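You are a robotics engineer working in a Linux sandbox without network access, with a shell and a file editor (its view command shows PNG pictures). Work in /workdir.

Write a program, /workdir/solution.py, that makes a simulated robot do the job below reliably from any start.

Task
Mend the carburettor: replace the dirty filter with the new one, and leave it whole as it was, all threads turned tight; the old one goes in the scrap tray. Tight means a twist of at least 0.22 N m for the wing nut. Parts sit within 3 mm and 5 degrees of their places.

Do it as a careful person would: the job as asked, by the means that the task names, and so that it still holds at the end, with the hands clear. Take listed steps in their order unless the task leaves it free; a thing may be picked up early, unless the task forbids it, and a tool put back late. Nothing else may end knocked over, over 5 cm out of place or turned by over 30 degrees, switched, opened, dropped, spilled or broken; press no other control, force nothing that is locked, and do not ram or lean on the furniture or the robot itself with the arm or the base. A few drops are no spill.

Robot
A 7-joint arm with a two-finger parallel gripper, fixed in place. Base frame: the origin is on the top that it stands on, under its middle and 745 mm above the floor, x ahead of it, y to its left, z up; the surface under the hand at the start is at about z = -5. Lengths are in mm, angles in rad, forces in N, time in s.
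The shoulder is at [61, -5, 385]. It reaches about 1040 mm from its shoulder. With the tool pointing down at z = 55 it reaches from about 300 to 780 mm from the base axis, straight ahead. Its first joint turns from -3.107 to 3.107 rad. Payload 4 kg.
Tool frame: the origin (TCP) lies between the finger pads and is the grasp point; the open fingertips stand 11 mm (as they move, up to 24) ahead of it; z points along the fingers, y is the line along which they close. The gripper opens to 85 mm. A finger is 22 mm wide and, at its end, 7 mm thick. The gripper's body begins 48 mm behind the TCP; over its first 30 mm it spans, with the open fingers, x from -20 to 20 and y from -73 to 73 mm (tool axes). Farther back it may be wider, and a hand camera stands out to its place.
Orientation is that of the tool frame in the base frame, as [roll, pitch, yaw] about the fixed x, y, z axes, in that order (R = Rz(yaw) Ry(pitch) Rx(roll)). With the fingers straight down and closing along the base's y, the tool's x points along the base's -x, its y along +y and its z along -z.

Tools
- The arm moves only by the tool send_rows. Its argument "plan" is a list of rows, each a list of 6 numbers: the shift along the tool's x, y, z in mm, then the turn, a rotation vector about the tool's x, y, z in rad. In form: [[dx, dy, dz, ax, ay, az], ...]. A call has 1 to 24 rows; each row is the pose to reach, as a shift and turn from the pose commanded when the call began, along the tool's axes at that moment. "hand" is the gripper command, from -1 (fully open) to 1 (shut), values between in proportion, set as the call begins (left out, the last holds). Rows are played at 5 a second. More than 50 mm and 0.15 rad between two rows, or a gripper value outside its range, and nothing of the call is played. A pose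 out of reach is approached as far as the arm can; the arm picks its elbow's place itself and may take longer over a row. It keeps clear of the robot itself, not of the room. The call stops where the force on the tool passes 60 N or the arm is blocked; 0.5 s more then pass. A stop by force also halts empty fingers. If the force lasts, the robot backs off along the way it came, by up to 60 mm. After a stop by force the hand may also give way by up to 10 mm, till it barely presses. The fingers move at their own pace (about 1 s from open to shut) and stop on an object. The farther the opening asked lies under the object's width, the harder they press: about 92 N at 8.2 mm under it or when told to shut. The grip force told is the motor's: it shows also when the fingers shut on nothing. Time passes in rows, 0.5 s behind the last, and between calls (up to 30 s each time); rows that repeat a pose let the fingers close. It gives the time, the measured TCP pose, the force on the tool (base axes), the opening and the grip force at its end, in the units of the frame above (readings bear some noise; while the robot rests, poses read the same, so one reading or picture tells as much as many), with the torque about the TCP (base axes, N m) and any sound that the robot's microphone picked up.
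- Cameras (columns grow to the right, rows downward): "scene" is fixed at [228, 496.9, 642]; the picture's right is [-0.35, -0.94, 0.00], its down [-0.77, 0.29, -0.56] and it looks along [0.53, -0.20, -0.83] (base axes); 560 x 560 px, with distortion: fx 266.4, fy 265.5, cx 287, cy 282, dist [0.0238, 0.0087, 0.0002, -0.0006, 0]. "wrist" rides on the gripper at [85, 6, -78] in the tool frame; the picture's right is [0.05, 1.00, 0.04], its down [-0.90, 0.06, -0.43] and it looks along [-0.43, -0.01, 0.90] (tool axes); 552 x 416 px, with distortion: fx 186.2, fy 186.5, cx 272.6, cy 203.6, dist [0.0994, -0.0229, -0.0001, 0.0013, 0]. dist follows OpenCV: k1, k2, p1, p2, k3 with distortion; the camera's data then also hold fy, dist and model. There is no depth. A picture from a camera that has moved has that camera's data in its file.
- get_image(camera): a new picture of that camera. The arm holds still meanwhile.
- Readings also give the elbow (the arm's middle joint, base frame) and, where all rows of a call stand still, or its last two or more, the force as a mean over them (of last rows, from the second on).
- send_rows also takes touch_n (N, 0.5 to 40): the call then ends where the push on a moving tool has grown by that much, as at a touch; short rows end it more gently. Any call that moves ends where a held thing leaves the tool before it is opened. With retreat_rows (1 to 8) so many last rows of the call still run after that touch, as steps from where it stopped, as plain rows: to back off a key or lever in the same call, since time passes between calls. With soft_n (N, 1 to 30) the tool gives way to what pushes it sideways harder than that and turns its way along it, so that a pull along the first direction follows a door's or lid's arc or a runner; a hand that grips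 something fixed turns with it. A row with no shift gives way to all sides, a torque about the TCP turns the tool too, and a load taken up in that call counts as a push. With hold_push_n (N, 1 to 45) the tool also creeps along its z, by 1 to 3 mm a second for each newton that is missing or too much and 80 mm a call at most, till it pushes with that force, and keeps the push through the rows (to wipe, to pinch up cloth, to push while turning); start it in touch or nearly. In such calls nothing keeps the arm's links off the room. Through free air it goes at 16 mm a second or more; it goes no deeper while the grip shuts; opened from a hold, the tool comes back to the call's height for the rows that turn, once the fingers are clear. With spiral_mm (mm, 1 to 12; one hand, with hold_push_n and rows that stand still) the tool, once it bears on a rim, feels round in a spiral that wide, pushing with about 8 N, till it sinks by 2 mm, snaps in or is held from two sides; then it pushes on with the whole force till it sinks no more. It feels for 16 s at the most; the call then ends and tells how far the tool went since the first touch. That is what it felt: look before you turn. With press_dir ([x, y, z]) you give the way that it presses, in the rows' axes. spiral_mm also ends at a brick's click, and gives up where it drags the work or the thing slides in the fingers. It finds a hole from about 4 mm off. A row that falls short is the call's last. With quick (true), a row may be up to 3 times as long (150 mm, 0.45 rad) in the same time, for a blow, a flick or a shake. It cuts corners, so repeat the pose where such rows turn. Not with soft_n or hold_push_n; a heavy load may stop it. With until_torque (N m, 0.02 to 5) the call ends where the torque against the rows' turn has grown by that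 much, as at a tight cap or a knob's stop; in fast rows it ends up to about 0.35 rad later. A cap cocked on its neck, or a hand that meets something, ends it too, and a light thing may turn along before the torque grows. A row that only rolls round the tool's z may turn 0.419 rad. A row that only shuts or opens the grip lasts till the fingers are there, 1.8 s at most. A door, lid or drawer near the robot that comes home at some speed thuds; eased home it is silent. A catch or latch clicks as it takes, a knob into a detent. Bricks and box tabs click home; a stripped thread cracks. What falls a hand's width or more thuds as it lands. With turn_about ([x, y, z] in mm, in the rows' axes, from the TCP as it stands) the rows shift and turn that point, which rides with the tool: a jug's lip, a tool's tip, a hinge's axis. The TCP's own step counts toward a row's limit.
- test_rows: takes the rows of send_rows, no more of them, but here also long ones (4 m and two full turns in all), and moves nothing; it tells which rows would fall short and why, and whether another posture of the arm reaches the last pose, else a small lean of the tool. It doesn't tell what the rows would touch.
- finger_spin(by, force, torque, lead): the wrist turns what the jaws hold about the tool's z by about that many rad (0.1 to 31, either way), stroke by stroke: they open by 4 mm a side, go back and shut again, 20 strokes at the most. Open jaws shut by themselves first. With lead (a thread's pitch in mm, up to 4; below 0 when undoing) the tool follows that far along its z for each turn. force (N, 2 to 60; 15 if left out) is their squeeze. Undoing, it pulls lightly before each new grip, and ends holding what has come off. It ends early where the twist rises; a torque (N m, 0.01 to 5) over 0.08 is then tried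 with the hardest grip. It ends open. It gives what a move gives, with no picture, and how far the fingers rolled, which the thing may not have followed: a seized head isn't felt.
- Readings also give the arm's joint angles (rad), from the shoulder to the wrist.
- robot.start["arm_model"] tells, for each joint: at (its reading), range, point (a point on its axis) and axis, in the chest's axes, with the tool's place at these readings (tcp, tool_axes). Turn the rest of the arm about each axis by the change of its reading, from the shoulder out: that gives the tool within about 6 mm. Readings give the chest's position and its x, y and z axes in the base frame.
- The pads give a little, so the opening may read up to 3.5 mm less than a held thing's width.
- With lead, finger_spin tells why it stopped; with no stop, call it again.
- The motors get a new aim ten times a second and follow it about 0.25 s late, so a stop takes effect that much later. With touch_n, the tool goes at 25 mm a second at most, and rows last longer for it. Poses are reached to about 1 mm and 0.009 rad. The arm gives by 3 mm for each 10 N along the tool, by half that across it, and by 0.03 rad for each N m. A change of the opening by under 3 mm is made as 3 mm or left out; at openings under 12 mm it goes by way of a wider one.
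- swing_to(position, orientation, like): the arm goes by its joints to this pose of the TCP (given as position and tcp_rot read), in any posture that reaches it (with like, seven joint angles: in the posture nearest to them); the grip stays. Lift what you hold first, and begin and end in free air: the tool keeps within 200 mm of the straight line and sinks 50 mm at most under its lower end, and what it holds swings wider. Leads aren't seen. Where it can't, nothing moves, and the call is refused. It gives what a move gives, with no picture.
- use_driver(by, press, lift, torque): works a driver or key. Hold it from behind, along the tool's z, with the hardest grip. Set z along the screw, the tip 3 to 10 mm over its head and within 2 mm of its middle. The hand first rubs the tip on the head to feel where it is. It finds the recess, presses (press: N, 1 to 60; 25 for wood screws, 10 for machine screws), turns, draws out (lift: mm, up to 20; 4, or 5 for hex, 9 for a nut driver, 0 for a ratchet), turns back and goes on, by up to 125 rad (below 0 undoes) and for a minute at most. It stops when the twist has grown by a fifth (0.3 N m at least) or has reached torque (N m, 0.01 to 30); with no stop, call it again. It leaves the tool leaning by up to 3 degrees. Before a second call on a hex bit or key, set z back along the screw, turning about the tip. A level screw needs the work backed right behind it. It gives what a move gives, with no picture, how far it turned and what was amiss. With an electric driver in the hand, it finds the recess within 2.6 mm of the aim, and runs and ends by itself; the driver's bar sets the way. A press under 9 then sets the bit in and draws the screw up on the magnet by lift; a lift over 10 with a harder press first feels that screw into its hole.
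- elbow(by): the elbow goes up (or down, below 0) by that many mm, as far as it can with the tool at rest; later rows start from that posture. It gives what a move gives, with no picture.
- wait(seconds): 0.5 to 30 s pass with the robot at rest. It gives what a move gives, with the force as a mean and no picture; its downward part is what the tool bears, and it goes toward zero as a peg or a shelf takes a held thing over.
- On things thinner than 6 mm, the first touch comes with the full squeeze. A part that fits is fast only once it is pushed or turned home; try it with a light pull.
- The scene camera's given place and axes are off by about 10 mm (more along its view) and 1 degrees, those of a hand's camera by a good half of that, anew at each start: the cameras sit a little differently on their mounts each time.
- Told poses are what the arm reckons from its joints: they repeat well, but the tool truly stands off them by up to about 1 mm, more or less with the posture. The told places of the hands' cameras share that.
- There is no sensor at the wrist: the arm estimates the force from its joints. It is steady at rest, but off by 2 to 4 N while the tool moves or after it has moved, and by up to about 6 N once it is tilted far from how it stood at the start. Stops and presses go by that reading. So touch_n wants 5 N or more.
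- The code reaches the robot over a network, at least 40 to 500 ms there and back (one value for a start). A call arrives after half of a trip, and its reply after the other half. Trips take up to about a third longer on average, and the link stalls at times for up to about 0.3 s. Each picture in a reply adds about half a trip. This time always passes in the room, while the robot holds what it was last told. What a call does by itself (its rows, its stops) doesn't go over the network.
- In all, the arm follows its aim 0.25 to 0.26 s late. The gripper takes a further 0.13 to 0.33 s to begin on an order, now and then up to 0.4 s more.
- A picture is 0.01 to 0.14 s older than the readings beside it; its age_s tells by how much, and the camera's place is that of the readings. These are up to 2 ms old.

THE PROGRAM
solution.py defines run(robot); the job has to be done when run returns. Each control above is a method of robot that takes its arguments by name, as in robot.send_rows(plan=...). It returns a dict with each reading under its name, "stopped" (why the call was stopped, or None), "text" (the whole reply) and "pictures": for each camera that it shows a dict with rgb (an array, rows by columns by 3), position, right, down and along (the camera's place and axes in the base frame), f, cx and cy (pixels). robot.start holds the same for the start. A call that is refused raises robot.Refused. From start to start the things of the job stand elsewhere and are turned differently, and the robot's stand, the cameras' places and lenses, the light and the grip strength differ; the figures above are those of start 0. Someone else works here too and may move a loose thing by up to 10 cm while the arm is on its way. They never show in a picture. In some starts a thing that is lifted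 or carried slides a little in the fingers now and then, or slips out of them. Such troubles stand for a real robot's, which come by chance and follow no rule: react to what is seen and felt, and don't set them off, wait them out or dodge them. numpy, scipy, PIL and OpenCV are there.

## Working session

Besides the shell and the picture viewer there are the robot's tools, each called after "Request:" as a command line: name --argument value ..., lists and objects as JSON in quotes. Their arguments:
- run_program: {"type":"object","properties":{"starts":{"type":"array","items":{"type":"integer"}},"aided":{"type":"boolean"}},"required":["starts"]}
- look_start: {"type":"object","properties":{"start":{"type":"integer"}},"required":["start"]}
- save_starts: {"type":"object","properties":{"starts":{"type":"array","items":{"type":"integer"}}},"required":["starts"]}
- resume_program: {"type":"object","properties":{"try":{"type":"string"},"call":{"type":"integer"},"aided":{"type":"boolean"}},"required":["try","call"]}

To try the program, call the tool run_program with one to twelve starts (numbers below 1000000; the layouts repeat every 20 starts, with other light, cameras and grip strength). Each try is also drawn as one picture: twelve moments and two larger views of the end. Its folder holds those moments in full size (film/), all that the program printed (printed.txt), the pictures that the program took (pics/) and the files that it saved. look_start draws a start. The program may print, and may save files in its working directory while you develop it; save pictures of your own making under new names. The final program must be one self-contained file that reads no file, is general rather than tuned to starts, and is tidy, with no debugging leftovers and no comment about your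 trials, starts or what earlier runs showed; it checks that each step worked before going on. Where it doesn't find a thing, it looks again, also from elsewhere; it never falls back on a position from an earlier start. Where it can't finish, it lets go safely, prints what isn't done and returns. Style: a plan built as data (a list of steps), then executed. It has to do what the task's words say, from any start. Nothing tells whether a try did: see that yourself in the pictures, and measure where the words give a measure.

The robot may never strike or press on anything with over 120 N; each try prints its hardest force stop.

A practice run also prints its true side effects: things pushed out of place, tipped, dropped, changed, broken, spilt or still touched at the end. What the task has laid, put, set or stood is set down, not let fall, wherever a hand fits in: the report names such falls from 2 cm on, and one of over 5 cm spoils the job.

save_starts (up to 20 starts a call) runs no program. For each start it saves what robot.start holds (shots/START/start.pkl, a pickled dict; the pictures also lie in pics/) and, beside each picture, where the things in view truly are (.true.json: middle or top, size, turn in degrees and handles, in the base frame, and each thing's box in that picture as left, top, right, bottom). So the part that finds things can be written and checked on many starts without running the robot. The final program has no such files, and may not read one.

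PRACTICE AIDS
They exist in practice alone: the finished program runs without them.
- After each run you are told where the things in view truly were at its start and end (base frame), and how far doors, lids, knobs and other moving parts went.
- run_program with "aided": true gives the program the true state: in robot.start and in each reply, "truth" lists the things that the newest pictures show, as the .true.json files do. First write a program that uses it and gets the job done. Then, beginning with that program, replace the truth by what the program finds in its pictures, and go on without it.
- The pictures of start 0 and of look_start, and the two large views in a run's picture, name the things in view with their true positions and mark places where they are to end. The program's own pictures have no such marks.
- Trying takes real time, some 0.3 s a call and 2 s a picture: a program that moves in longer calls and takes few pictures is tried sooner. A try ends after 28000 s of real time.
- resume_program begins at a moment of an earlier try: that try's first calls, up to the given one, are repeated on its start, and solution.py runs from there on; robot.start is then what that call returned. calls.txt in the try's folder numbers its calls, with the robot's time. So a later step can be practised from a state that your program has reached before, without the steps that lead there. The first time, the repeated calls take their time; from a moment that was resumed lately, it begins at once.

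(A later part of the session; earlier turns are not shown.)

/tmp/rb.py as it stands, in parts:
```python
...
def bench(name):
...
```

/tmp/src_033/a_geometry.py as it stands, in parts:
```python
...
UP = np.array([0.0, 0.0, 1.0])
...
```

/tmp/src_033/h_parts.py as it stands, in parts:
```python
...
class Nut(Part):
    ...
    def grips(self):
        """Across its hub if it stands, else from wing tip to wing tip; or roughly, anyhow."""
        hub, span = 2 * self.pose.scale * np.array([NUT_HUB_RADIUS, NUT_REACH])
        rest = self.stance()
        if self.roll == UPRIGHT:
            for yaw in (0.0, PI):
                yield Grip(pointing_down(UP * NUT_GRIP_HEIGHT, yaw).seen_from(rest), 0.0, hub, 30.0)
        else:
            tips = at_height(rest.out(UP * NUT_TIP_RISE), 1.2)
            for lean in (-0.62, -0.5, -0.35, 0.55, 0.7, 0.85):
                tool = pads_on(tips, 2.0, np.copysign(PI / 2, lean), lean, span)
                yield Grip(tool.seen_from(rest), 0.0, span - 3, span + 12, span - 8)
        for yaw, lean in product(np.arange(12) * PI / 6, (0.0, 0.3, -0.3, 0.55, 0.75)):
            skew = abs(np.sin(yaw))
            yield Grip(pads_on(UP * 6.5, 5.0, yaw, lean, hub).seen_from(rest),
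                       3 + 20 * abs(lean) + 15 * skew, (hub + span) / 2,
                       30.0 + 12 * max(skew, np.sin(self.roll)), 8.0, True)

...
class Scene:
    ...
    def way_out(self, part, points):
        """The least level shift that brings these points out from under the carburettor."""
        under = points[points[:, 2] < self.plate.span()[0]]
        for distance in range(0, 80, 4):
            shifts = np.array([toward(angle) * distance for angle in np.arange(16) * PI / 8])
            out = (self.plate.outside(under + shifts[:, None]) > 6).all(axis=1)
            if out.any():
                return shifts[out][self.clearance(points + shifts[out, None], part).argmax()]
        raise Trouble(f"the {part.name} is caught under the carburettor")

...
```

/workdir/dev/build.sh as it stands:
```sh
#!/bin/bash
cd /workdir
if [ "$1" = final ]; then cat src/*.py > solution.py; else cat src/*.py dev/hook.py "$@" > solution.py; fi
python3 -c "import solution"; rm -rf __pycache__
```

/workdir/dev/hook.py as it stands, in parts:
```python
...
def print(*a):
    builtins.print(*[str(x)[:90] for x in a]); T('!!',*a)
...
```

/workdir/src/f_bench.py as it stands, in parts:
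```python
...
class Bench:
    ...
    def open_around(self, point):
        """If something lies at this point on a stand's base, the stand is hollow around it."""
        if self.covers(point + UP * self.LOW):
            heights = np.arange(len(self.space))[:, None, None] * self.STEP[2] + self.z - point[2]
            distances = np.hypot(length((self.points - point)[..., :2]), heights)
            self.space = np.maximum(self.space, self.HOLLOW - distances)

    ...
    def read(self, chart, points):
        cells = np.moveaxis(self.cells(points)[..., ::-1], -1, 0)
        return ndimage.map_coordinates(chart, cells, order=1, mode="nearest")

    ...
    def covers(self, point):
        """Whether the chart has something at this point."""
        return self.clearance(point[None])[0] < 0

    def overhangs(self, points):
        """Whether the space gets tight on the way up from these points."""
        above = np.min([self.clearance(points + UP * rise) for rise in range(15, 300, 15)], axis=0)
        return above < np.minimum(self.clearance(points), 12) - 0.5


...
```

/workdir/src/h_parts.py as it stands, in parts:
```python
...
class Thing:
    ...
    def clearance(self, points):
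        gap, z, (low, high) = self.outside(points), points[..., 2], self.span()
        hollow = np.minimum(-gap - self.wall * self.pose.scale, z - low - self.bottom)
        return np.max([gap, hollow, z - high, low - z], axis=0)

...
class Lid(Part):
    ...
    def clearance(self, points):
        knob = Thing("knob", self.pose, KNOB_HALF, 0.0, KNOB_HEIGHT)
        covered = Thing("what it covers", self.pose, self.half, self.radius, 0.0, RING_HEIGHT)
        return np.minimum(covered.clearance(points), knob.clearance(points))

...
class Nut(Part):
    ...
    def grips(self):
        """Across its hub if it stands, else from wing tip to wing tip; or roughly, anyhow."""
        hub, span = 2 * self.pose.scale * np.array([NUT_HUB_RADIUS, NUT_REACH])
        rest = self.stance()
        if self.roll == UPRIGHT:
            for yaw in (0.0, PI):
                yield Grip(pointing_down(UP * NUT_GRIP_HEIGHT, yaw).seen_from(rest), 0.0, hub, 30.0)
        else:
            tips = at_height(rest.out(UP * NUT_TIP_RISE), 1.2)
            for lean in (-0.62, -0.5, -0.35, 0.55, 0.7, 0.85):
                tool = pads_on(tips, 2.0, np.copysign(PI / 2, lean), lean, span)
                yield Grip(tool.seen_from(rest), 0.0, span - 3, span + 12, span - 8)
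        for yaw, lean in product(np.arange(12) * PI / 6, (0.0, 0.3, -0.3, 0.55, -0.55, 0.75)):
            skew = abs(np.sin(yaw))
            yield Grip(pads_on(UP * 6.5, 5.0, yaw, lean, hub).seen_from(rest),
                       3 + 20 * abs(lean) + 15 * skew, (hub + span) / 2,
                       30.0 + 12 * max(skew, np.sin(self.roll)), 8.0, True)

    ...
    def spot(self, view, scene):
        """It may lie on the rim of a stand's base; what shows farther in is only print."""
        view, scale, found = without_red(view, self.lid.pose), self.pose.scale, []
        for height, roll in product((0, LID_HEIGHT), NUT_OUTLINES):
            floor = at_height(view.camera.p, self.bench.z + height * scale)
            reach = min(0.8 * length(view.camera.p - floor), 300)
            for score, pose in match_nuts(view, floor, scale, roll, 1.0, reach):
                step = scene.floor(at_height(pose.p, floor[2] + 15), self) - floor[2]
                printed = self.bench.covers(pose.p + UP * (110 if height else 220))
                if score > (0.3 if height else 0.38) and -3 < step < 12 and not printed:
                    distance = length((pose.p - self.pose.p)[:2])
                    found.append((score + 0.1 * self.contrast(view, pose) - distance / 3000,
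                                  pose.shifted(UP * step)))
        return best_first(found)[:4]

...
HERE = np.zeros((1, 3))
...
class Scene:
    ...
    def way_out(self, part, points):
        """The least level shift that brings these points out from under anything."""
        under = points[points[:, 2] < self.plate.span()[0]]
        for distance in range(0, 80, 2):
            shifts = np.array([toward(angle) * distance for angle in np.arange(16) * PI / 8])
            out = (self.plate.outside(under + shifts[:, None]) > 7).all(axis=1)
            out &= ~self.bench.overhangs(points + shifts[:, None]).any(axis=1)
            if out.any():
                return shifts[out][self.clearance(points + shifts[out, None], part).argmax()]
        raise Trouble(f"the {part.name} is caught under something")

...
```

```bash
cd /workdir && cat src/i_job.py
```

```text
# ---------------------------------------------------------------------------------- the job

FOOT_HALF, FOOT_HEIGHT, BODY_HALF = (66.0, 47.0), 10.0, (50.0, 40.0)
PLATE_DEPTH, PLATE_LIP, PLATE_THICKNESS = 47.5, 6.0, 8.0
STUD_RISE, STUD_RADIUS = 9.0, 3.0
THREAD_PITCH, THREAD_LENGTH = 1.0, 7.0
NUT_SWING_OPENING, NEARLY_UPRIGHT = 44.0, 0.42
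TIGHT_TWIST = 1.0
HIGH_VIEW, CRUISE_CEILING = 400.0, 340.0


def apart(one, other):
    """How far two poses of a part are apart: level distance, height and angle."""
    return (length((one.p - other.p)[:2]), abs(one.p[2] - other.p[2]),
            max(abs(wrap(one.yaw - other.yaw, PI)), length(one.rot[:, 2] - other.rot[:, 2])))


def agree(one, other, distance, height, angle):
    return all(np.less(apart(one, other), (distance, height, angle)))


class Job:
    def __init__(self, robot):
        self.arm = Arm(robot)
        self.scene = self.seat = self.lid = self.tray = self.dirty = self.new = None
        self.nuts = []
        self.load = self.grip = self.held = None
        self.troubles = 0

    # ------------------------------------------------------------------------------ moving

    def rise_for(self, goal, margin=16.0):
        """Go up as far as the way to a pose asks for; gives the height to arrive at."""
        arm = self.arm
        points = hand_points(arm.opening)
        if self.load:
            points = np.r_[points, self.held.out(self.load.foot())]
        rooms = {}
        for z in np.arange(goal.p[2], max(goal.p[2], CRUISE_CEILING) + 1, 10):
            way = arm.path(arm.aim.raised_to(max(z, arm.aim.p[2])), goal.raised_to(z), 12.0)
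            rooms[z] = self.scene.clearance(np.vstack([p.out(points) for p in way]), self.load)
            if rooms[z] > margin:
                break
        z = max(rooms, key=lambda level: rooms[level] - 0.05 * level)
        if z > arm.aim.p[2] + 1:
            arm.move(arm.aim.raised_to(z), 20.0)
        return z

    def travel(self, goal, descend=True, margin=16.0):
        """Go up as far as needed, across, and gently down to a pose."""
        if not self.load:
            self.arm.unwind()
        z = self.rise_for(goal, margin)
        self.arm.move(goal.raised_to(z), 20.0 if self.load else 35.0, exact=True)
        if descend and z > goal.p[2]:
            self.arm.move(goal, 5.0, touch_n=12.0)

    def look_at(self, point, height, aside=0.0):
        self.travel(self.scene.vantage(point, height, aside, self.arm.eye))
        if self.arm.asked < WIDE_OPEN:
            self.arm.set_opening(WIDE_OPEN)
        return self.arm.look()

    def tour(self):
        """Places along the bench to look down on."""
        return [self.scene.bench.frame.out([x, y, 0])
                for x, y in ((-250, 0), (0, 60), (250, 0), (250, -220), (0, -220), (-250, -220))]

    # ------------------------------------------------------------------------------ handling

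    def close_up(self, part):
        """A picture from above a part, or from beside the carburettor if it lies under that.

        After each trouble it is taken from a little elsewhere.
        """
        aside = 2.7 * self.scene.way_out(part, part.pose.p + oval(0, 10, 8)[0])
        aside += toward(2.4 * self.troubles) * min(12 * self.troubles, 30)
        return self.look_at(part.pose.p, part.view_height, aside)

    def sightings(self, part):
        """Pictures from above likely places of a part, each with a guess of its pose."""
        last, tried = part.pose, []
        views = (self.look_at(point, height) for point, height in
                 [(at_height(last.p, self.scene.bench.z), HIGH_VIEW - 100)]
                 + [(point, HIGH_VIEW - 50) for point in self.tour()])
        spotted = (list(part.spot(view, self.scene)) for view in views)
        for guesses in chain([part.haunts(self.scene)], spotted):
            for guess in guesses:
                if not any(agree(guess, other, 6.0, 6.0, 0.15) for other in tried):
                    tried.append(guess)
                    part.pose = guess
                    with suppress(Trouble):
                        yield self.close_up(part), guess
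                    part.pose = last

    def locate(self, part):
        """Find a part where it was last, or else around there, or else anywhere on the bench."""
        yaw = part.pose.yaw
        twins = [t.pose for t in self.scene.things if isinstance(t, type(part)) and t is not part]
        for view, guess in self.sightings(part):
            pose = part.measure(view, guess)
            if pose and not any(agree(pose, twin, 8.0, 15.0, PI) for twin in twins):
                reverse = abs(wrap(pose.yaw - yaw)) > PI / 2 and pose.tilt < PI / 4
                part.pose = pose.turned(pose.rot[:, 2] * PI * reverse)
                return
        raise Trouble(f"the {part.name} is nowhere to be seen")

    def choose(self, part, options, exact):
        """The grip and the place for a part that was just located.

        If no grip will do both here and there, the part is first shifted to a handier place.
        """
        grip, goal = self.scene.handling(part, part.usable_grips(exact), options)
        if grip is None:
            self.make_handy(part, [grip for grip in part.usable_grips(exact)
                                   if self.scene.best_place(part, grip, options)[1]])
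            grip, goal = self.scene.handling(part, part.usable_grips(exact), options)
        if grip is None:
            raise Trouble(f"the hand has no room or reach for the {part.name}")
        return grip, goal

    def make_handy(self, part, wanted):
        """Shift a part to where one of the wanted grips will do, if need be feeling for room."""
        self.scene.bench.open_around(part.pose.p)
        places = self.scene.free_places(part, part.stance(), wanted) if wanted else []
        for daring in (0.0, 30.0, 60.0, 90.0):
            grip, goal = self.scene.handling(part, part.grips(), places, daring)
            if grip:
                self.transfer(part, grip, goal)
                return

    def pick_up(self, part, grip):
        """Grip a part that was just located, and lift it."""
        arm, scene = self.arm, self.scene
        if part.pose.rot[2, 2] > np.cos(0.03):
            part.pose = flat(part.pose.p, part.pose.yaw, part.pose.scale)
        tool = part.pose.carry(grip.tool)
        hand = tool.out(hand_points(grip.open_to))
        aside = scene.way_out(part, hand)
        upward = UP - tool.rot[:, 1] * tool.rot[2, 1]
        arm.set_opening(grip.open_to)
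        self.travel(tool.shifted(aside + upward * (20 if aside.any() else 45)))
        self.expect_in_place(part)
        if arm.glide(tool, 2.5, touch_n=8.0) and length(arm.tool.p - tool.p) > 2.5:
            arm.glide(tool.shifted(aside + upward * 20), 5.0)
            raise Trouble(f"the fingers meet something at the {part.name}")
        self.expect_in_place(part)
        arm.set_opening(grip.shut_to)
        if not arm.gripping or abs(arm.opening - grip.width) > (13 if grip.rough else 5):
            arm.set_opening(grip.open_to)
            arm.glide(tool.shifted(aside + upward * 20), 5.0)
            raise Trouble(f"the fingers miss the {part.name}")
        centred = part.pose.seen_from(tool)
        self.load, self.grip = part, grip
        self.held = centred.shifted((part.pose.seen_from(arm.tool).p - centred.p) * [1, 0, 1])
        aside = scene.way_out(part, np.r_[hand, part.pose.out(part.foot())])
        if aside.any():
            arm.move(tool.shifted(UP * 4))
            arm.move(tool.shifted(UP * 4 + aside), 4.0, touch_n=15.0)
        if arm.feel(tool.p[2] + part.hover + 6, 30.0):
            raise Trouble(f"the {part.name} doesn't come up")
        self.sense_load()

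    def expect_in_place(self, part):
        seen = part.track(self.arm.look, part.pose, False)
        if seen is None or not agree(seen, part.pose, 3.5, 5.0, 0.07):
            raise Trouble(f"the {part.name} is no longer where it was")

    def sense_load(self):
        """See how the load sits in the fingers now."""
        arm, part = self.arm, self.load
        seen = part.track(arm.look, arm.tool.carry(self.held), True) if arm.gripping else None
        if seen is None:
            raise Trouble(f"the {part.name} isn't seen in the fingers")
        before, part.pose, self.held = self.held, seen, seen.seen_from(arm.tool)
        if not agree(before, self.held, 12.0, 10.0, 0.15):
            raise Trouble(f"the {part.name} has slid far in the fingers")

    def bring_over(self, goal):
        """Hold the load just above its goal."""
        above = goal.shifted(UP * self.load.hover)
        self.rise_for(tool_for(above, self.held))
        self.sense_load()
        self.travel(tool_for(above, self.held), descend=False)
        self.sense_load()
        self.arm.move(tool_for(above, self.held).raised_to(self.arm.aim.p[2]), 10.0)
        for _ in range(4):
            self.arm.move(tool_for(above, self.held), 5.0, exact=True, touch_n=10.0)
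            self.sense_load()
            if agree(self.load.pose, above, 1.0, 3.0, 0.02):
                break

    def lower(self, goal, snug):
        """Lower the load till it bears, which must be at its goal's height.

        On the rim of a snug seat, it feels around for the way in.
        """
        arm, z = self.arm, tool_for(goal, self.held).p[2]
        slack = 2.5 if snug else 11.0
        arm.feel(z - 8)
        if arm.tool.p[2] > z + 2.5:
            arm.feel(z - 8, 10.0)
        if snug and arm.tool.p[2] > z + slack:
            arm.play([arm.aim] * 2, hold_push_n=12.0, spiral_mm=4.0)
        if arm.tool.p[2] > z + slack + 1:
            raise Trouble(f"the {self.load.name} bears on something too soon")

    def release(self):
        arm, part = self.arm, self.load
        part.pose = arm.tool.carry(self.held)
        arm.set_opening(self.grip.open_to)
        self.load = None
        arm.move(arm.aim.shifted(UP * 45), 10.0)

    def put_down(self, goal, snug=False):
        self.bring_over(goal)
        self.lower(goal, snug)
        self.release()

    def transfer(self, part, grip, goal, snug=False):
        self.pick_up(part, grip)
        self.put_down(goal, snug)
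        self.locate(part)

    def parking_place(self, grip):
        """Where on the bare bench to set down the load, held with this grip."""
        part = self.load
        part.pose = self.arm.tool.carry(self.held)
        _, goal = self.scene.best_place(part, grip, self.scene.free_places(part, part.stance()))
        if goal is None:
            raise Trouble(f"there is no room for the {part.name}")
        return goal

    def park_load(self):
        """Set the load down level, however it sits in the fingers."""
        self.put_down(self.parking_place(replace(self.grip, tool=ORIGIN.seen_from(self.held))))

    def park_by_touch(self):
        """Set down a load that can't be seen, and let the bench level it."""
        tool = self.parking_place(self.grip).carry(self.grip.tool)
        self.travel(tool.shifted(UP * 70), margin=70.0)
        for force in (6.0, 18.0):
            self.arm.feel(tool.p[2] - 6, force)
        self.release()

    def park_on_the_spot(self):
        self.arm.feel(self.scene.bench.z + 15, 10.0)
        self.release()

    def let_go(self):
        """Free the hand without letting anything fall, and raise it."""
        arm = self.arm
        if self.scene and (arm.gripping or not self.load):
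            self.scene.mishaps.append(arm.tool)
        for way in (self.park_load, self.park_by_touch, self.park_on_the_spot):
            if self.load and arm.gripping:
                with suppress(Trouble):
                    way()
        if self.load:
            self.load.pose, self.load = arm.tool.carry(self.held), None
        if arm.squeeze > 6:
            arm.set_opening(min(arm.opening + 14, WIDE_OPEN))
        arm.glide(arm.aim.raised_to(max(arm.aim.p[2], 200.0)), 5.0, touch_n=20.0)

    # ------------------------------------------------------------------------------ threads

    def grip_level(self, nut):
        return self.seat.p[2] + nut.run_out + NUT_GRIP_HEIGHT

    def grip_on_stud(self, nut, way):
        """Put the open fingers around a nut on its stud; gives the length of the first stroke."""
        arm = self.arm
        end = azimuth(nut.stud) + way * PI / 2
        stroke = 0.6 + (way * (end - nut.pose.yaw) - 0.6) % PI
        tool = pointing_down(at_height(nut.stud, self.grip_level(nut)), end - way * stroke)
        arm.set_opening(NUT_SWING_OPENING)
        self.travel(tool.shifted(UP * 35))
        arm.move(tool, 4.0, exact=True, touch_n=10.0)
        return stroke

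    def stroke(self, nut, angle, **options):
        """Shut the fingers on the nut's hub and turn it; tells whether its twist ended the turn."""
        run_out = np.clip(nut.run_out + THREAD_PITCH * angle / (2 * PI), 0, THREAD_LENGTH)
        stopped = self.arm.roll(angle, run_out - nut.run_out, 0.0, **options)
        nut.run_out = run_out
        if not self.arm.gripping or abs(self.arm.opening - 2 * NUT_HUB_RADIUS) > 5:
            nut.missed = True
            raise Trouble(f"the fingers miss the {nut.name}")
        if stopped and "torque" not in stopped:
            raise Trouble(stopped)
        return bool(stopped)

    def swing_back(self, nut, angle):
        self.arm.set_opening(NUT_SWING_OPENING)
        stopped = self.arm.roll(angle, self.grip_level(nut) - self.arm.aim.p[2])
        if stopped:
            raise Trouble(stopped)

    def leave_on_stud(self, nut):
        self.load, nut.pose = None, nut.on_thread(self.arm.tool.yaw)
        self.arm.set_opening(NUT_SWING_OPENING)
        self.arm.move(self.arm.aim.shifted(UP * 35), 10.0)

    def thread_holds(self):
        """Try the gripped nut with a light pull."""
        arm, before = self.arm, self.arm.aim
        level = arm.tool.p[2]
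        arm.feel(before.p[2] + 8, 10.0)
        holds = arm.gripping and arm.tool.p[2] < level + 2.5
        if holds:
            arm.glide(before)
        return holds

    def unscrew(self, nut):
        arm = self.arm
        angle = self.grip_on_stud(nut, 1)
        for _ in range(24):
            self.stroke(nut, angle)
            held = nut.on_thread(arm.tool.yaw).seen_from(arm.tool)
            if nut.run_out > 2 * THREAD_PITCH and not self.thread_holds():
                self.load, self.grip, self.held = nut, next(nut.grips()), held
                return
            angle = PI
            self.swing_back(nut, -angle)
        raise Trouble(f"the {nut.name} doesn't come off")

    def stand_up(self, nut):
        """Tip a fallen nut from one way of resting to the next, till it rocks onto its foot."""
        for roll, tipped in ((UPSIDE_DOWN, PROPPED), (PROPPED, LYING), (LYING, NEARLY_UPRIGHT)):
            if nut.roll == roll:
                places = self.scene.free_places(nut, nut_stance(tipped, nut.pose.scale))
                self.transfer(nut, *self.choose(nut, places, True))
        if nut.roll != UPRIGHT:
            raise Trouble(f"the {nut.name} doesn't stand upright")

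    def start_thread(self, nut):
        """Set a nut on its stud and turn it on till the thread holds."""
        arm = self.arm
        nut.run_out = THREAD_LENGTH
        on_tip = nut.on_thread(azimuth(nut.stud) + PI / 2)
        self.pick_up(nut, self.choose(nut, [Places(on_tip)], True)[0])
        if self.held.rot[0, 0] < 0:
            self.held = self.held.turned(UP * PI)
        for goal in (on_tip, on_tip.shifted(toward(2.4 * self.troubles))):
            self.bring_over(goal)
            self.lower(goal, False)
            arm.glide(arm.aim.shifted(-UP * 1.2))
            stopped = arm.roll(-PI - 0.6, -0.6 * THREAD_PITCH, pace=0.14, about=nut.stud)
            if not stopped and self.thread_holds():
                nut.run_out += min(arm.tool.p[2] - self.grip_level(nut), 0)
                self.leave_on_stud(nut)
                return
        raise Trouble(f"the {nut.name} doesn't take the thread")

    def run_down(self, nut):
        """Turn a threaded nut down to the lid and tighten it."""
        arm = self.arm
        angle = self.grip_on_stud(nut, -1)
        end = arm.aim.yaw - angle
        for _ in range(24):
            if self.stroke(nut, -angle, pace=0.14, until_torque=0.5) and self.tighten():
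                self.leave_on_stud(nut)
                return
            remaining = wrap(arm.aim.yaw - end - PI / 2) + PI / 2
            angle = remaining + PI * (remaining < 0.6)
            self.swing_back(nut, angle - remaining)
        raise Trouble(f"the {nut.name} doesn't come tight")

    def tighten(self):
        """Turn on by small steps; tells whether the nut then resists firmly."""
        for _ in range(20):
            self.arm.roll(-0.04)
            if self.arm.twist > TIGHT_TWIST:
                return True
        return False

    # ------------------------------------------------------------------------------ the steps

    def find_carburettor(self):
        arm = self.arm
        heading = float(azimuth(arm.tool.p))
        arm.move(arm.aim.raised_to(max(arm.aim.p[2], FREE_HEIGHT)))
        for swing in (0.0, -0.6, 0.6, -1.2, 1.2):
            place = at_height(SHOULDER, FREE_HEIGHT) + toward(heading + swing) * 540
            arm.move(pointing_down(place, heading + swing, 0.2))
            arm.unwind()
            score, self.seat = spot_lid(arm.look(), LID_HEIGHT)
            if score > 0.5:
                return
        raise Trouble("the carburettor is nowhere to be seen")

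    def sight_lid(self, stations):
        """Marks of the lid from camera places (x, y, z in its axes, and a turn of the hand)."""
        marks = []
        for *place, swing in stations:
            camera = pointing_down(self.seat.out(place), azimuth(self.seat.p) + swing)
            self.arm.move(replace(camera, p=camera.out(-self.arm.eye)))
            view = self.arm.look()
            score, pose = match_stripes(view, self.seat, 40, np.arange(-2, 3) * 0.02,
                                        np.arange(0.82, 1.19, 0.03))
            if score > 0.45:
                marks.append(fit_lid(view, pose, freedom(10, 10, 0.02, 0.1))[1])
        if len(marks) < len(stations) - 1:
            raise Trouble("the lid's stripes aren't seen clearly")
        return marks

    def calibrate(self, marks, height_free):
        """Fit the lid's pose and the camera's mount to the marks from several pictures."""
        self.seat, self.arm.mount = adjust(self.seat, marks, freedom(20, height_free, 0, 0.1, 0.04),
                                           np.array([6, 6, 8, 0.012, 0.012, 0.012]))

    def measure_carburettor(self):
        """Find the lid's exact seat, and with it how the camera truly sits on the hand."""
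        arm = self.arm
        if self.seat.rot[:, 1] @ toward(azimuth(self.seat.p)) < 0:
            self.seat = self.seat.turned(UP * PI)
        marks = self.sight_lid([(50, 10, 220, -1.4), (-50, 10, 220, 1.4), (0, 50, 190, 0.0)])
        self.calibrate(marks, 10.0)

        over_knob = KNOB_HEIGHT * self.seat.scale + tip_reach(14.0)
        arm.set_opening(14.0)
        arm.move(pointing_down(self.seat.p + UP * (over_knob + 30), self.seat.yaw + PI / 2), 20.0)
        touches = []
        while len(touches) < 2 or abs(touches[-1] - touches[-2]) > 1.5:
            if len(touches) > 4 or not arm.feel(self.seat.p[2] + over_knob - 25):
                raise Trouble("the lid's knob isn't felt")
            touches.append(arm.tool.p[2])
            arm.glide(arm.aim.shifted(UP * 6))
        self.seat = self.seat.raised_to(np.mean(touches[-2:]) - over_knob)
        self.calibrate(marks, 0.0)
        arm.move(arm.aim.shifted(UP * 20))
        arm.set_opening(WIDE_OPEN)

        marks += self.sight_lid([(70, 45, 140, -0.5), (45, -20, 145, -2.0), (0, -10, 150, 0.0),
                                 (-70, 45, 140, 0.5), (-45, -20, 145, 2.0)])
        self.calibrate(marks, 0.0)
        misses = np.concatenate([m.misses(self.seat, arm.mount) for m in marks])
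        if np.median(np.abs(misses)) > 0.8:
            raise Trouble("the pictures of the lid don't agree")

    def filter_seat(self):
        return replace(self.seat, p=self.seat.out([0, 0, RING_HEIGHT - PLATE_DEPTH]))

    def survey_bench(self):
        """Find the tray, the new filter and the bare bench."""
        seat = self.seat
        self.lid, self.dirty = Lid(seat), Filter("dirty filter", self.filter_seat(), False)
        bench = Bench(flat(seat.out([0, 0, -LID_HEIGHT]), seat.yaw))
        base = replace(seat, p=bench.frame.p)
        plate = Thing("plate", replace(seat, p=seat.out(-UP * PLATE_DEPTH)), (LID_SPINE, 0),
                      LID_RADIUS, PLATE_LIP, PLATE_THICKNESS)
        fixed = [Thing("foot", base, FOOT_HALF, 0.0, FOOT_HEIGHT),
                 Thing("body", base, BODY_HALF, 0.0, LID_HEIGHT - PLATE_DEPTH)]
        fixed += [Thing("stud", replace(seat, p=seat.out([x, 0, 0])), (0, 0), STUD_RADIUS,
                        STUD_RISE, PLATE_DEPTH) for x in (-STUD_OFFSET, STUD_OFFSET)]
        self.scene = Scene(bench, plate, [*fixed, self.lid, self.dirty])
        views = [self.look_at(point, HIGH_VIEW) for point in self.tour()]
        bench.learn_colour(views)
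        self.find_tray(views)
        self.find_new_filter(views)
        self.scene.things += [self.tray, self.new]
        bench.chart(views, self.scene.things)

    def find_tray(self, views):
        """Take the tray's outline from the picture that shows it most nearly from above."""
        found = [(-length((pose.p - view.camera.p)[:2]), pose, half)
                 for view in views for pose, half in spot_trays(view, self.scene.bench)]
        if not found:
            raise Trouble("the scrap tray is nowhere to be seen")
        _, pose, half = best_of(found)
        self.tray = Thing("scrap tray", pose, half, 0.0, 0.0, TRAY_HEIGHT, TRAY_WALL, TRAY_FLOOR)

    def find_new_filter(self, views):
        self.new = Filter("new filter", self.seat, True)
        level = freedom(10, 2, 0, 0.1)
        found = best_first(match for view in views
                           for match in self.new.matches(view, self.scene.bench, level))
        if not found:
            raise Trouble("the new filter is nowhere to be seen")
        self.new.pose = found[0]

    def find_nuts(self):
        nuts = []
        for name, x in (("left wing nut", -STUD_OFFSET), ("right wing nut", STUD_OFFSET)):
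            place = self.seat.out([x, 0, NUT_HUB_HEIGHT])
            guess = Nut(name, replace(self.seat, p=place), self.lid, self.scene.bench)
            pose = guess.measure(self.close_up(guess), guess.pose)
            if pose is None or not guess.at_stud(pose):
                raise Trouble(f"the {name} isn't seen")
            nuts.append(Nut(name, pose, self.lid, self.scene.bench))
        self.nuts = nuts
        self.scene.things += nuts
        left, right = (nut.stud for nut in nuts)
        self.seat = flat(at_height((left + right) / 2, self.seat.p[2]),
                         np.arctan2(*(right - left)[1::-1]), self.seat.scale)

    def on_bench(self, part):
        return part.pose.p[2] < self.scene.bench.z + part.stance().p[2] + 3

    def lay_aside(self, part):
        """Bring a loose part that was just located to the bench, if it rests on something else."""
        if not self.on_bench(part):
            places = self.scene.free_places(part, part.stance())
            self.transfer(part, *self.choose(part, places, False))
        if not self.on_bench(part):
            raise Trouble(f"the {part.name} doesn't lie on the bench")

    def take_off_nut(self, index):
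        nut = self.nuts[index]
        self.locate(nut)
        if nut.at_stud(nut.pose):
            self.unscrew(nut)
            self.park_load()
            self.locate(nut)
        self.lay_aside(nut)

    def take_off_lid(self):
        self.locate(self.lid)
        self.lay_aside(self.lid)

    def in_tray(self, part):
        feet = part.pose.out(part.foot())
        return (self.tray.outside(feet).max() < 0
                and feet[:, 2].max() < self.scene.bench.z + TRAY_FLOOR + 10)

    def look_at_tray(self):
        """See where the tray stands now, from right above it."""
        def seen_over(point):
            return match_tray(self.look_at(point, 300.0), self.scene.bench, self.tray.half)

        for point in [self.tray.pose.p, *self.tour()]:
            pose = seen_over(point)
            if pose and length((pose.p - point)[:2]) > 30:
                pose = seen_over(pose.p)
            if pose:
                self.tray.pose = pose
                return
        raise Trouble("the scrap tray is nowhere to be seen")

    def tray_places(self, part):
        floor = self.scene.bench.z + TRAY_FLOOR + part.below * part.pose.scale
        middle = flat(at_height(self.tray.pose.p, floor), self.tray.pose.yaw, part.pose.scale)
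        shifts = grid(16, 16, 4).reshape(-1, 3) @ middle.rot.T
        margins = -self.tray.outside(middle.out(part.foot()) + shifts[:, None]).max(axis=1)
        merits = 10 * np.sqrt(np.maximum(margins - TRAY_WALL, 0))
        return [Places(middle.turned(UP * angle), shifts, merits) for angle in (0, PI)]

    def scrap_dirty_filter(self):
        self.look_at_tray()
        self.locate(self.dirty)
        if not self.in_tray(self.dirty):
            self.transfer(self.dirty, *self.choose(self.dirty, self.tray_places(self.dirty), False))
            self.look_at_tray()
        if not self.in_tray(self.dirty):
            raise Trouble("the dirty filter doesn't lie in the tray")

    def seat_part(self, part, seats):
        """Bring a part to its seat, unless it is there, and see that it sits right."""
        self.locate(part)
        if not agree(part.pose, seats[0], 2.0, 2.0, 0.025):
            self.transfer(part, *self.choose(part, [Places(s) for s in seats], True), snug=True)
        if not agree(part.pose, seats[0], 2.0, 2.0, 0.025):
            raise Trouble(f"the {part.name} doesn't sit in its place")
        part.pose = seats[0]

    def fit_new_filter(self):
        self.seat_part(self.new, [self.filter_seat(), self.filter_seat().turned(UP * PI)])

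    def put_on_lid(self):
        self.seat_part(self.lid, [self.seat])

    def screw_on_nut(self, index):
        nut = self.nuts[index]
        self.locate(nut)
        if nut.roll != UPRIGHT:
            self.lay_aside(nut)
            self.stand_up(nut)
        if not nut.at_stud(nut.pose):
            self.start_thread(nut)
            self.locate(nut)
        if not nut.at_stud(nut.pose):
            raise Trouble(f"the {nut.name} isn't on its stud")
        self.run_down(nut)
        if nut.run_out > THREAD_LENGTH / 2:
            self.unscrew(nut)
            raise Trouble(f"the {nut.name} jams before it is down on the lid")

    def stand_clear(self):
        self.look_at(self.seat.p, 280.0)


PLAN = [
    ("find the carburettor", Job.find_carburettor),
    ("measure the carburettor", Job.measure_carburettor),
    ("survey the bench", Job.survey_bench),
    ("find the wing nuts", Job.find_nuts),
    ("take off the left wing nut", Job.take_off_nut, 0),
    ("take off the right wing nut", Job.take_off_nut, 1),
    ("take off the lid", Job.take_off_lid),
    ("put the dirty filter in the scrap tray", Job.scrap_dirty_filter),
    ("fit the new filter", Job.fit_new_filter),
    ("put the lid back", Job.put_on_lid),
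    ("screw the left wing nut tight", Job.screw_on_nut, 0),
    ("screw the right wing nut tight", Job.screw_on_nut, 1),
    ("see that the dirty filter is still in the tray", Job.scrap_dirty_filter),
    ("stand clear", Job.stand_clear),
]
ATTEMPTS = 12


def attempt(job, name, step, *arguments):
    """Do a step, freeing the hand and beginning it anew after a trouble; tells if it is done.

    A refused call and a fit that breaks down on a picture count as troubles too.
    """
    troubles = (Trouble, job.arm.robot.Refused, ValueError, IndexError, cv2.error)
    for count in range(ATTEMPTS):
        job.troubles = count
        try:
            step(job, *arguments)
            return True
        except troubles as trouble:
            print(f"{name}: {trouble}")
            with suppress(*troubles):
                job.let_go()
    return False


def run(robot):
    job = Job(robot)
    for index, entry in enumerate(PLAN):
        if not attempt(job, *entry):
            print("Not done: " + "; ".join(name for name, *_ in PLAN[index:]) + ".")
            return
    print("The filter is replaced and both wing nuts are tight.")
```

```bash
cd /workdir && rm -rf /tmp/src_039 && cp -r src /tmp/src_039 && cat dev/ed.py && cp /tmp/src_033/f_bench.py src/f_bench.py && python3 - <<'E'
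import re
def sub(f,a,b):
    s=open(f).read(); assert s.count(a)==1,(f,a,s.count(a)); open(f,'w').write(s.replace(a,b))
h='src/h_parts.py'
sub(h,"(0.0, 0.3, -0.3, 0.55, -0.55, 0.75)","(0.0, 0.3, -0.3, 0.55, 0.75)")
sub(h,'''        """It may lie on the rim of a stand's base; what shows farther in is only print."""\n''','')
sub(h,'''                printed = self.bench.covers(pose.p + UP * (110 if height else 220))
                if score > (0.3 if height else 0.38) and -3 < step < 12 and not printed:''','''                on_stand = self.bench.clearance(pose.p + HERE + UP * 110)[0] < 0
                if score > (0.3 if height else 0.38) and -3 < step < 12 and not on_stand:''')
sub(h,"out from under anything.","out from under the carburettor.")
sub(h,"range(0, 80, 2)","range(0, 80, 4)")
sub(h,'''> 7).all(axis=1)
            out &= ~self.bench.overhangs(points + shifts[:, None]).any(axis=1)
''','''> 6).all(axis=1)
''')
sub(h,"caught under something","caught under the carburettor")
sub('src/i_job.py',"        self.scene.bench.open_around(part.pose.p)\n","")
E
diff -r /tmp/src_033 src; cat dev/x5.py dev/resume.py
```

```text
def sub(f,a,b):
    f='/workdir/src/'+f; s=open(f).read(); assert s.count(a)==1,(f,a,s.count(a)); open(f,'w').write(s.replace(a,b))
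def between(f,a,b,new):
    f='/workdir/src/'+f; s=open(f).read(); i=s.index(a); j=s.index(b,i+1) if b else len(s); open(f,'w').write(s[:i]+new+s[j:])
diff -r /tmp/src_033/h_parts.py src/h_parts.py
198c198
<     def __init__(self, name, pose, lid):
---
>     def __init__(self, name, pose, lid, bench):
200c200,201
<         self.lid, self.stud, self.run_out, self.missed = lid, pose.p, 0.0, False
---
>         self.lid, self.bench = lid, bench
>         self.stud, self.run_out, self.missed = pose.p, 0.0, False
239a241,249
>     def contrast(self, view, pose):
>         """How well a nut in this pose stands out by its grey from the wood, from 0 to 1."""
>         (shape, level, _), points = NUT_OUTLINES[nut_roll(pose)], grid(24, 20, 1.0)
>         top = pose.p - nut_stance(nut_roll(pose), pose.scale).p + UP * level * pose.scale
>         plane = flat(top, np.arctan2(*pose.rot[1::-1, 0]), pose.scale)
>         warmth, pinkness = self.bench.compare(view.sample(plane.out(points)))
>         wood, grey, depth = warmth > 0.6, (warmth < 0.6) & (pinkness > -0.3), shape(points)
>         return max(grey[depth > 0.7].mean() + wood[np.abs(depth + 6) < 2].mean() - 1, 0.0)
> 
243c253
<             floor = at_height(view.camera.p, scene.bench.z + height * scale)
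---
>             floor = at_height(view.camera.p, self.bench.z + height * scale)
247c257
<                 on_stand = scene.bench.clearance(pose.p + HERE + UP * 110)[0] < 0
---
>                 on_stand = self.bench.clearance(pose.p + HERE + UP * 110)[0] < 0
249c259,260
<                     found.append((score - length((pose.p - self.pose.p)[:2]) / 3000,
---
>                     distance = length((pose.p - self.pose.p)[:2])
>                     found.append((score + 0.1 * self.contrast(view, pose) - distance / 3000,
264c275,276
<         if score > max(outline + 0.08, 0.3 if on_lid else 0.5):
---
>         enough = 0.3 if on_lid else 0.41 if self.contrast(view, fallen) > 0.6 else 0.5
>         if score > max(outline + 0.08, enough):
338c350,352
<             if np.isfinite(at_start):
---
>             tool = part.pose.carry(grip.tool)
>             hand = tool.out(hand_points(grip.open_to))
>             if np.isfinite(at_start) and within_reach(tool, self.way_out(part, hand)):
diff -r /tmp/src_033/i_job.py src/i_job.py
485c485
<             guess = Nut(name, replace(self.seat, p=place), self.lid)
---
>             guess = Nut(name, replace(self.seat, p=place), self.lid, self.scene.bench)
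489c489
<             nuts.append(Nut(name, pose, self.lid))
---
>             nuts.append(Nut(name, pose, self.lid, self.scene.bench))
@guarded
def run(robot):
    p=robot.start['position'] if 'position' in robot.start else robot.wait(seconds=0.5)['position']
    job=restore(robot,'033_start122/job_0.pkl' if p[1]>0 else '033_start128/job_0.pkl')
    for n in job.nuts: n.bench=job.scene.bench
    s=job.seat.scale; job.nuts[1].pose=flat(np.array(p)-UP*16,0,s)
    if p[1]>0:
        job.new.pose=job.filter_seat(); job.dirty.pose=flat([470,439,37],np.radians(-39),s)
    else: job.nuts[0].pose=flat([476,46,9],0.9,s)
    job.let_go()
    go_on(job,11,12)
ATTEMPTS=8


# ---- dev resume
def restore(robot,path):
    global SPY
    SPY=Spy(robot)
    import types; m=types.ModuleType('S'); m.__dict__.update(globals()); sys.modules['S']=m
    old=pickle.load(open('/workdir/runs/'+path,'rb'))
    if 'wrist' not in robot.start.get('pictures',{}):
        SPY.start=dict(robot.start,pictures=robot.get_image(camera='wrist')['pictures'])
    if 'position' not in SPY.start: SPY.start=dict(robot.wait(seconds=0.5),pictures=SPY.start['pictures'])
    SPY.last=SPY.start
    job=Job(SPY); SPY.arm=job.arm; job.arm.mount=old.arm.mount; job.arm.asked=job.arm.opening-1
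    for k in ('seat','lid','tray','dirty','new','nuts','scene'): setattr(job,k,getattr(old,k))
    for p in [job.lid,job.dirty,job.new,*job.nuts]:
        for k in ('hover','view_height'): p.__dict__.pop(k,None)
    for n in job.nuts: n.lid=job.lid
    job.scene.mishaps=[]
    if not hasattr(job.scene,'plate'):
        sc=job.scene; sc.plate=sc.things[0]; sc.plate.below=PLATE_THICKNESS; base=replace(job.seat,p=sc.bench.frame.p)
        sc.things+=[Thing("foot", base, FOOT_HALF, 0.0, FOOT_HEIGHT),Thing("body", base, BODY_HALF, 0.0, LID_HEIGHT - PLATE_DEPTH)]
    return job
def go_on(job,first,last=99):
    for e in PLAN[first:last]:
        if not attempt(job,*e): print('FAILED',e[0]); return
    print('done')
def guarded(f):
    def run(robot):
        try: f(robot)
        except Exception: T(traceback.format_exc()); raise
    return run
def true_nut(near):
    return min([t for t in SPY.truth if t['name']=='wing nut'],key=lambda t:length((np.array(t['centre'])-near)[:2]))
```

```bash
cd /workdir && dev/build.sh dev/resume.py dev/x5.py && wc -l solution.py
```

```text
2011 solution.py
```

Request:
resume_program --try "033_start122" --call 557 --aided true

```text
start 122: the program ran to its end; ended at 1683 s after 185 calls; force stops 0; side effects: none; picture: runs/040_start122/film.png
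truly, at the start (base frame, mm): new filter middle [767.0, 74.0, 13.0], turned 18.0 degrees; air cleaner lid middle [616.0, 224.0, 114.0], turned 132.0 degrees; wing nut middle [655.0, 180.0, 119.0], turned 132.0 degrees; wing nut middle [577.0, 268.0, 121.0], turned -129.0 degrees; dirty filter middle [616.0, 224.0, 85.0], turned 132.0 degrees; scrap tray top [469.0, 438.0, -5.0], turned 141.0 degrees; carburettor leaflet middle [298.0, 178.0, 124.0], turned 133.0 degrees; scrap tray middle [469.0, 438.0, 7.0], turned 141.0 degrees
truly, at the end (base frame, mm): new filter middle [616.0, 224.0, 85.0], turned -48.0 degrees; air cleaner lid middle [616.0, 225.0, 114.0], turned 132.0 degrees; wing nut middle [655.0, 180.0, 119.0], turned 51.0 degrees; wing nut middle [577.0, 268.0, 119.0], turned -161.0 degrees; dirty filter middle [470.0, 439.0, 17.0], turned -39.0 degrees; scrap tray top [469.0, 438.0, -5.0], turned 141.0 degrees; scrap tray middle [469.0, 438.0, 7.0], turned 141.0 degrees; carburettor leaflet middle [298.0, 178.0, 124.0], turned 133.0 degrees; kit box leaflet middle [673.0, -234.0, 124.0], turned -48.0 degrees
truly, parts that move: blue kit box left front ear turns from 90 (shut) to 0 (open) degrees: -0 at the start, -0 to -0 on the way, -0 at the end; blue kit box left side turns from 90 (shut) to 0 (open) degrees: 0 at the start, 0 to 0 on the way, 0 at the end; blue kit box left lid wing turns from 90 (shut) to 0 (open) degrees: 0 at the start, 0 to 0 on the way, 0 at the end
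done
```

```bash
cd /workdir && cat runs/040_start122/printed.txt | tail -20; ls runs/040_start122; dev/build.sh final; awk 'length>100' solution.py; wc -l solution.py; cp solution.py /tmp/final_041.py; rm -rf /tmp/src_041; cp -r src /tmp/src_041; python3 -m pyflakes solution.py 2>/dev/null; grep -n "open(\|pickle\|truth\|imwrite\|print(" solution.py
```

```text
done
calls.txt
film
film.png
job_2.pkl
log.pkl
pics
printed.txt
solution.py
trace.txt
1884 solution.py
1872:            print(f"{name}: {trouble}")
1882:            print("Not done: " + "; ".join(name for name, *_ in PLAN[index:]) + ".")
1884:    print("The filter is replaced and both wing nuts are tight.")
```

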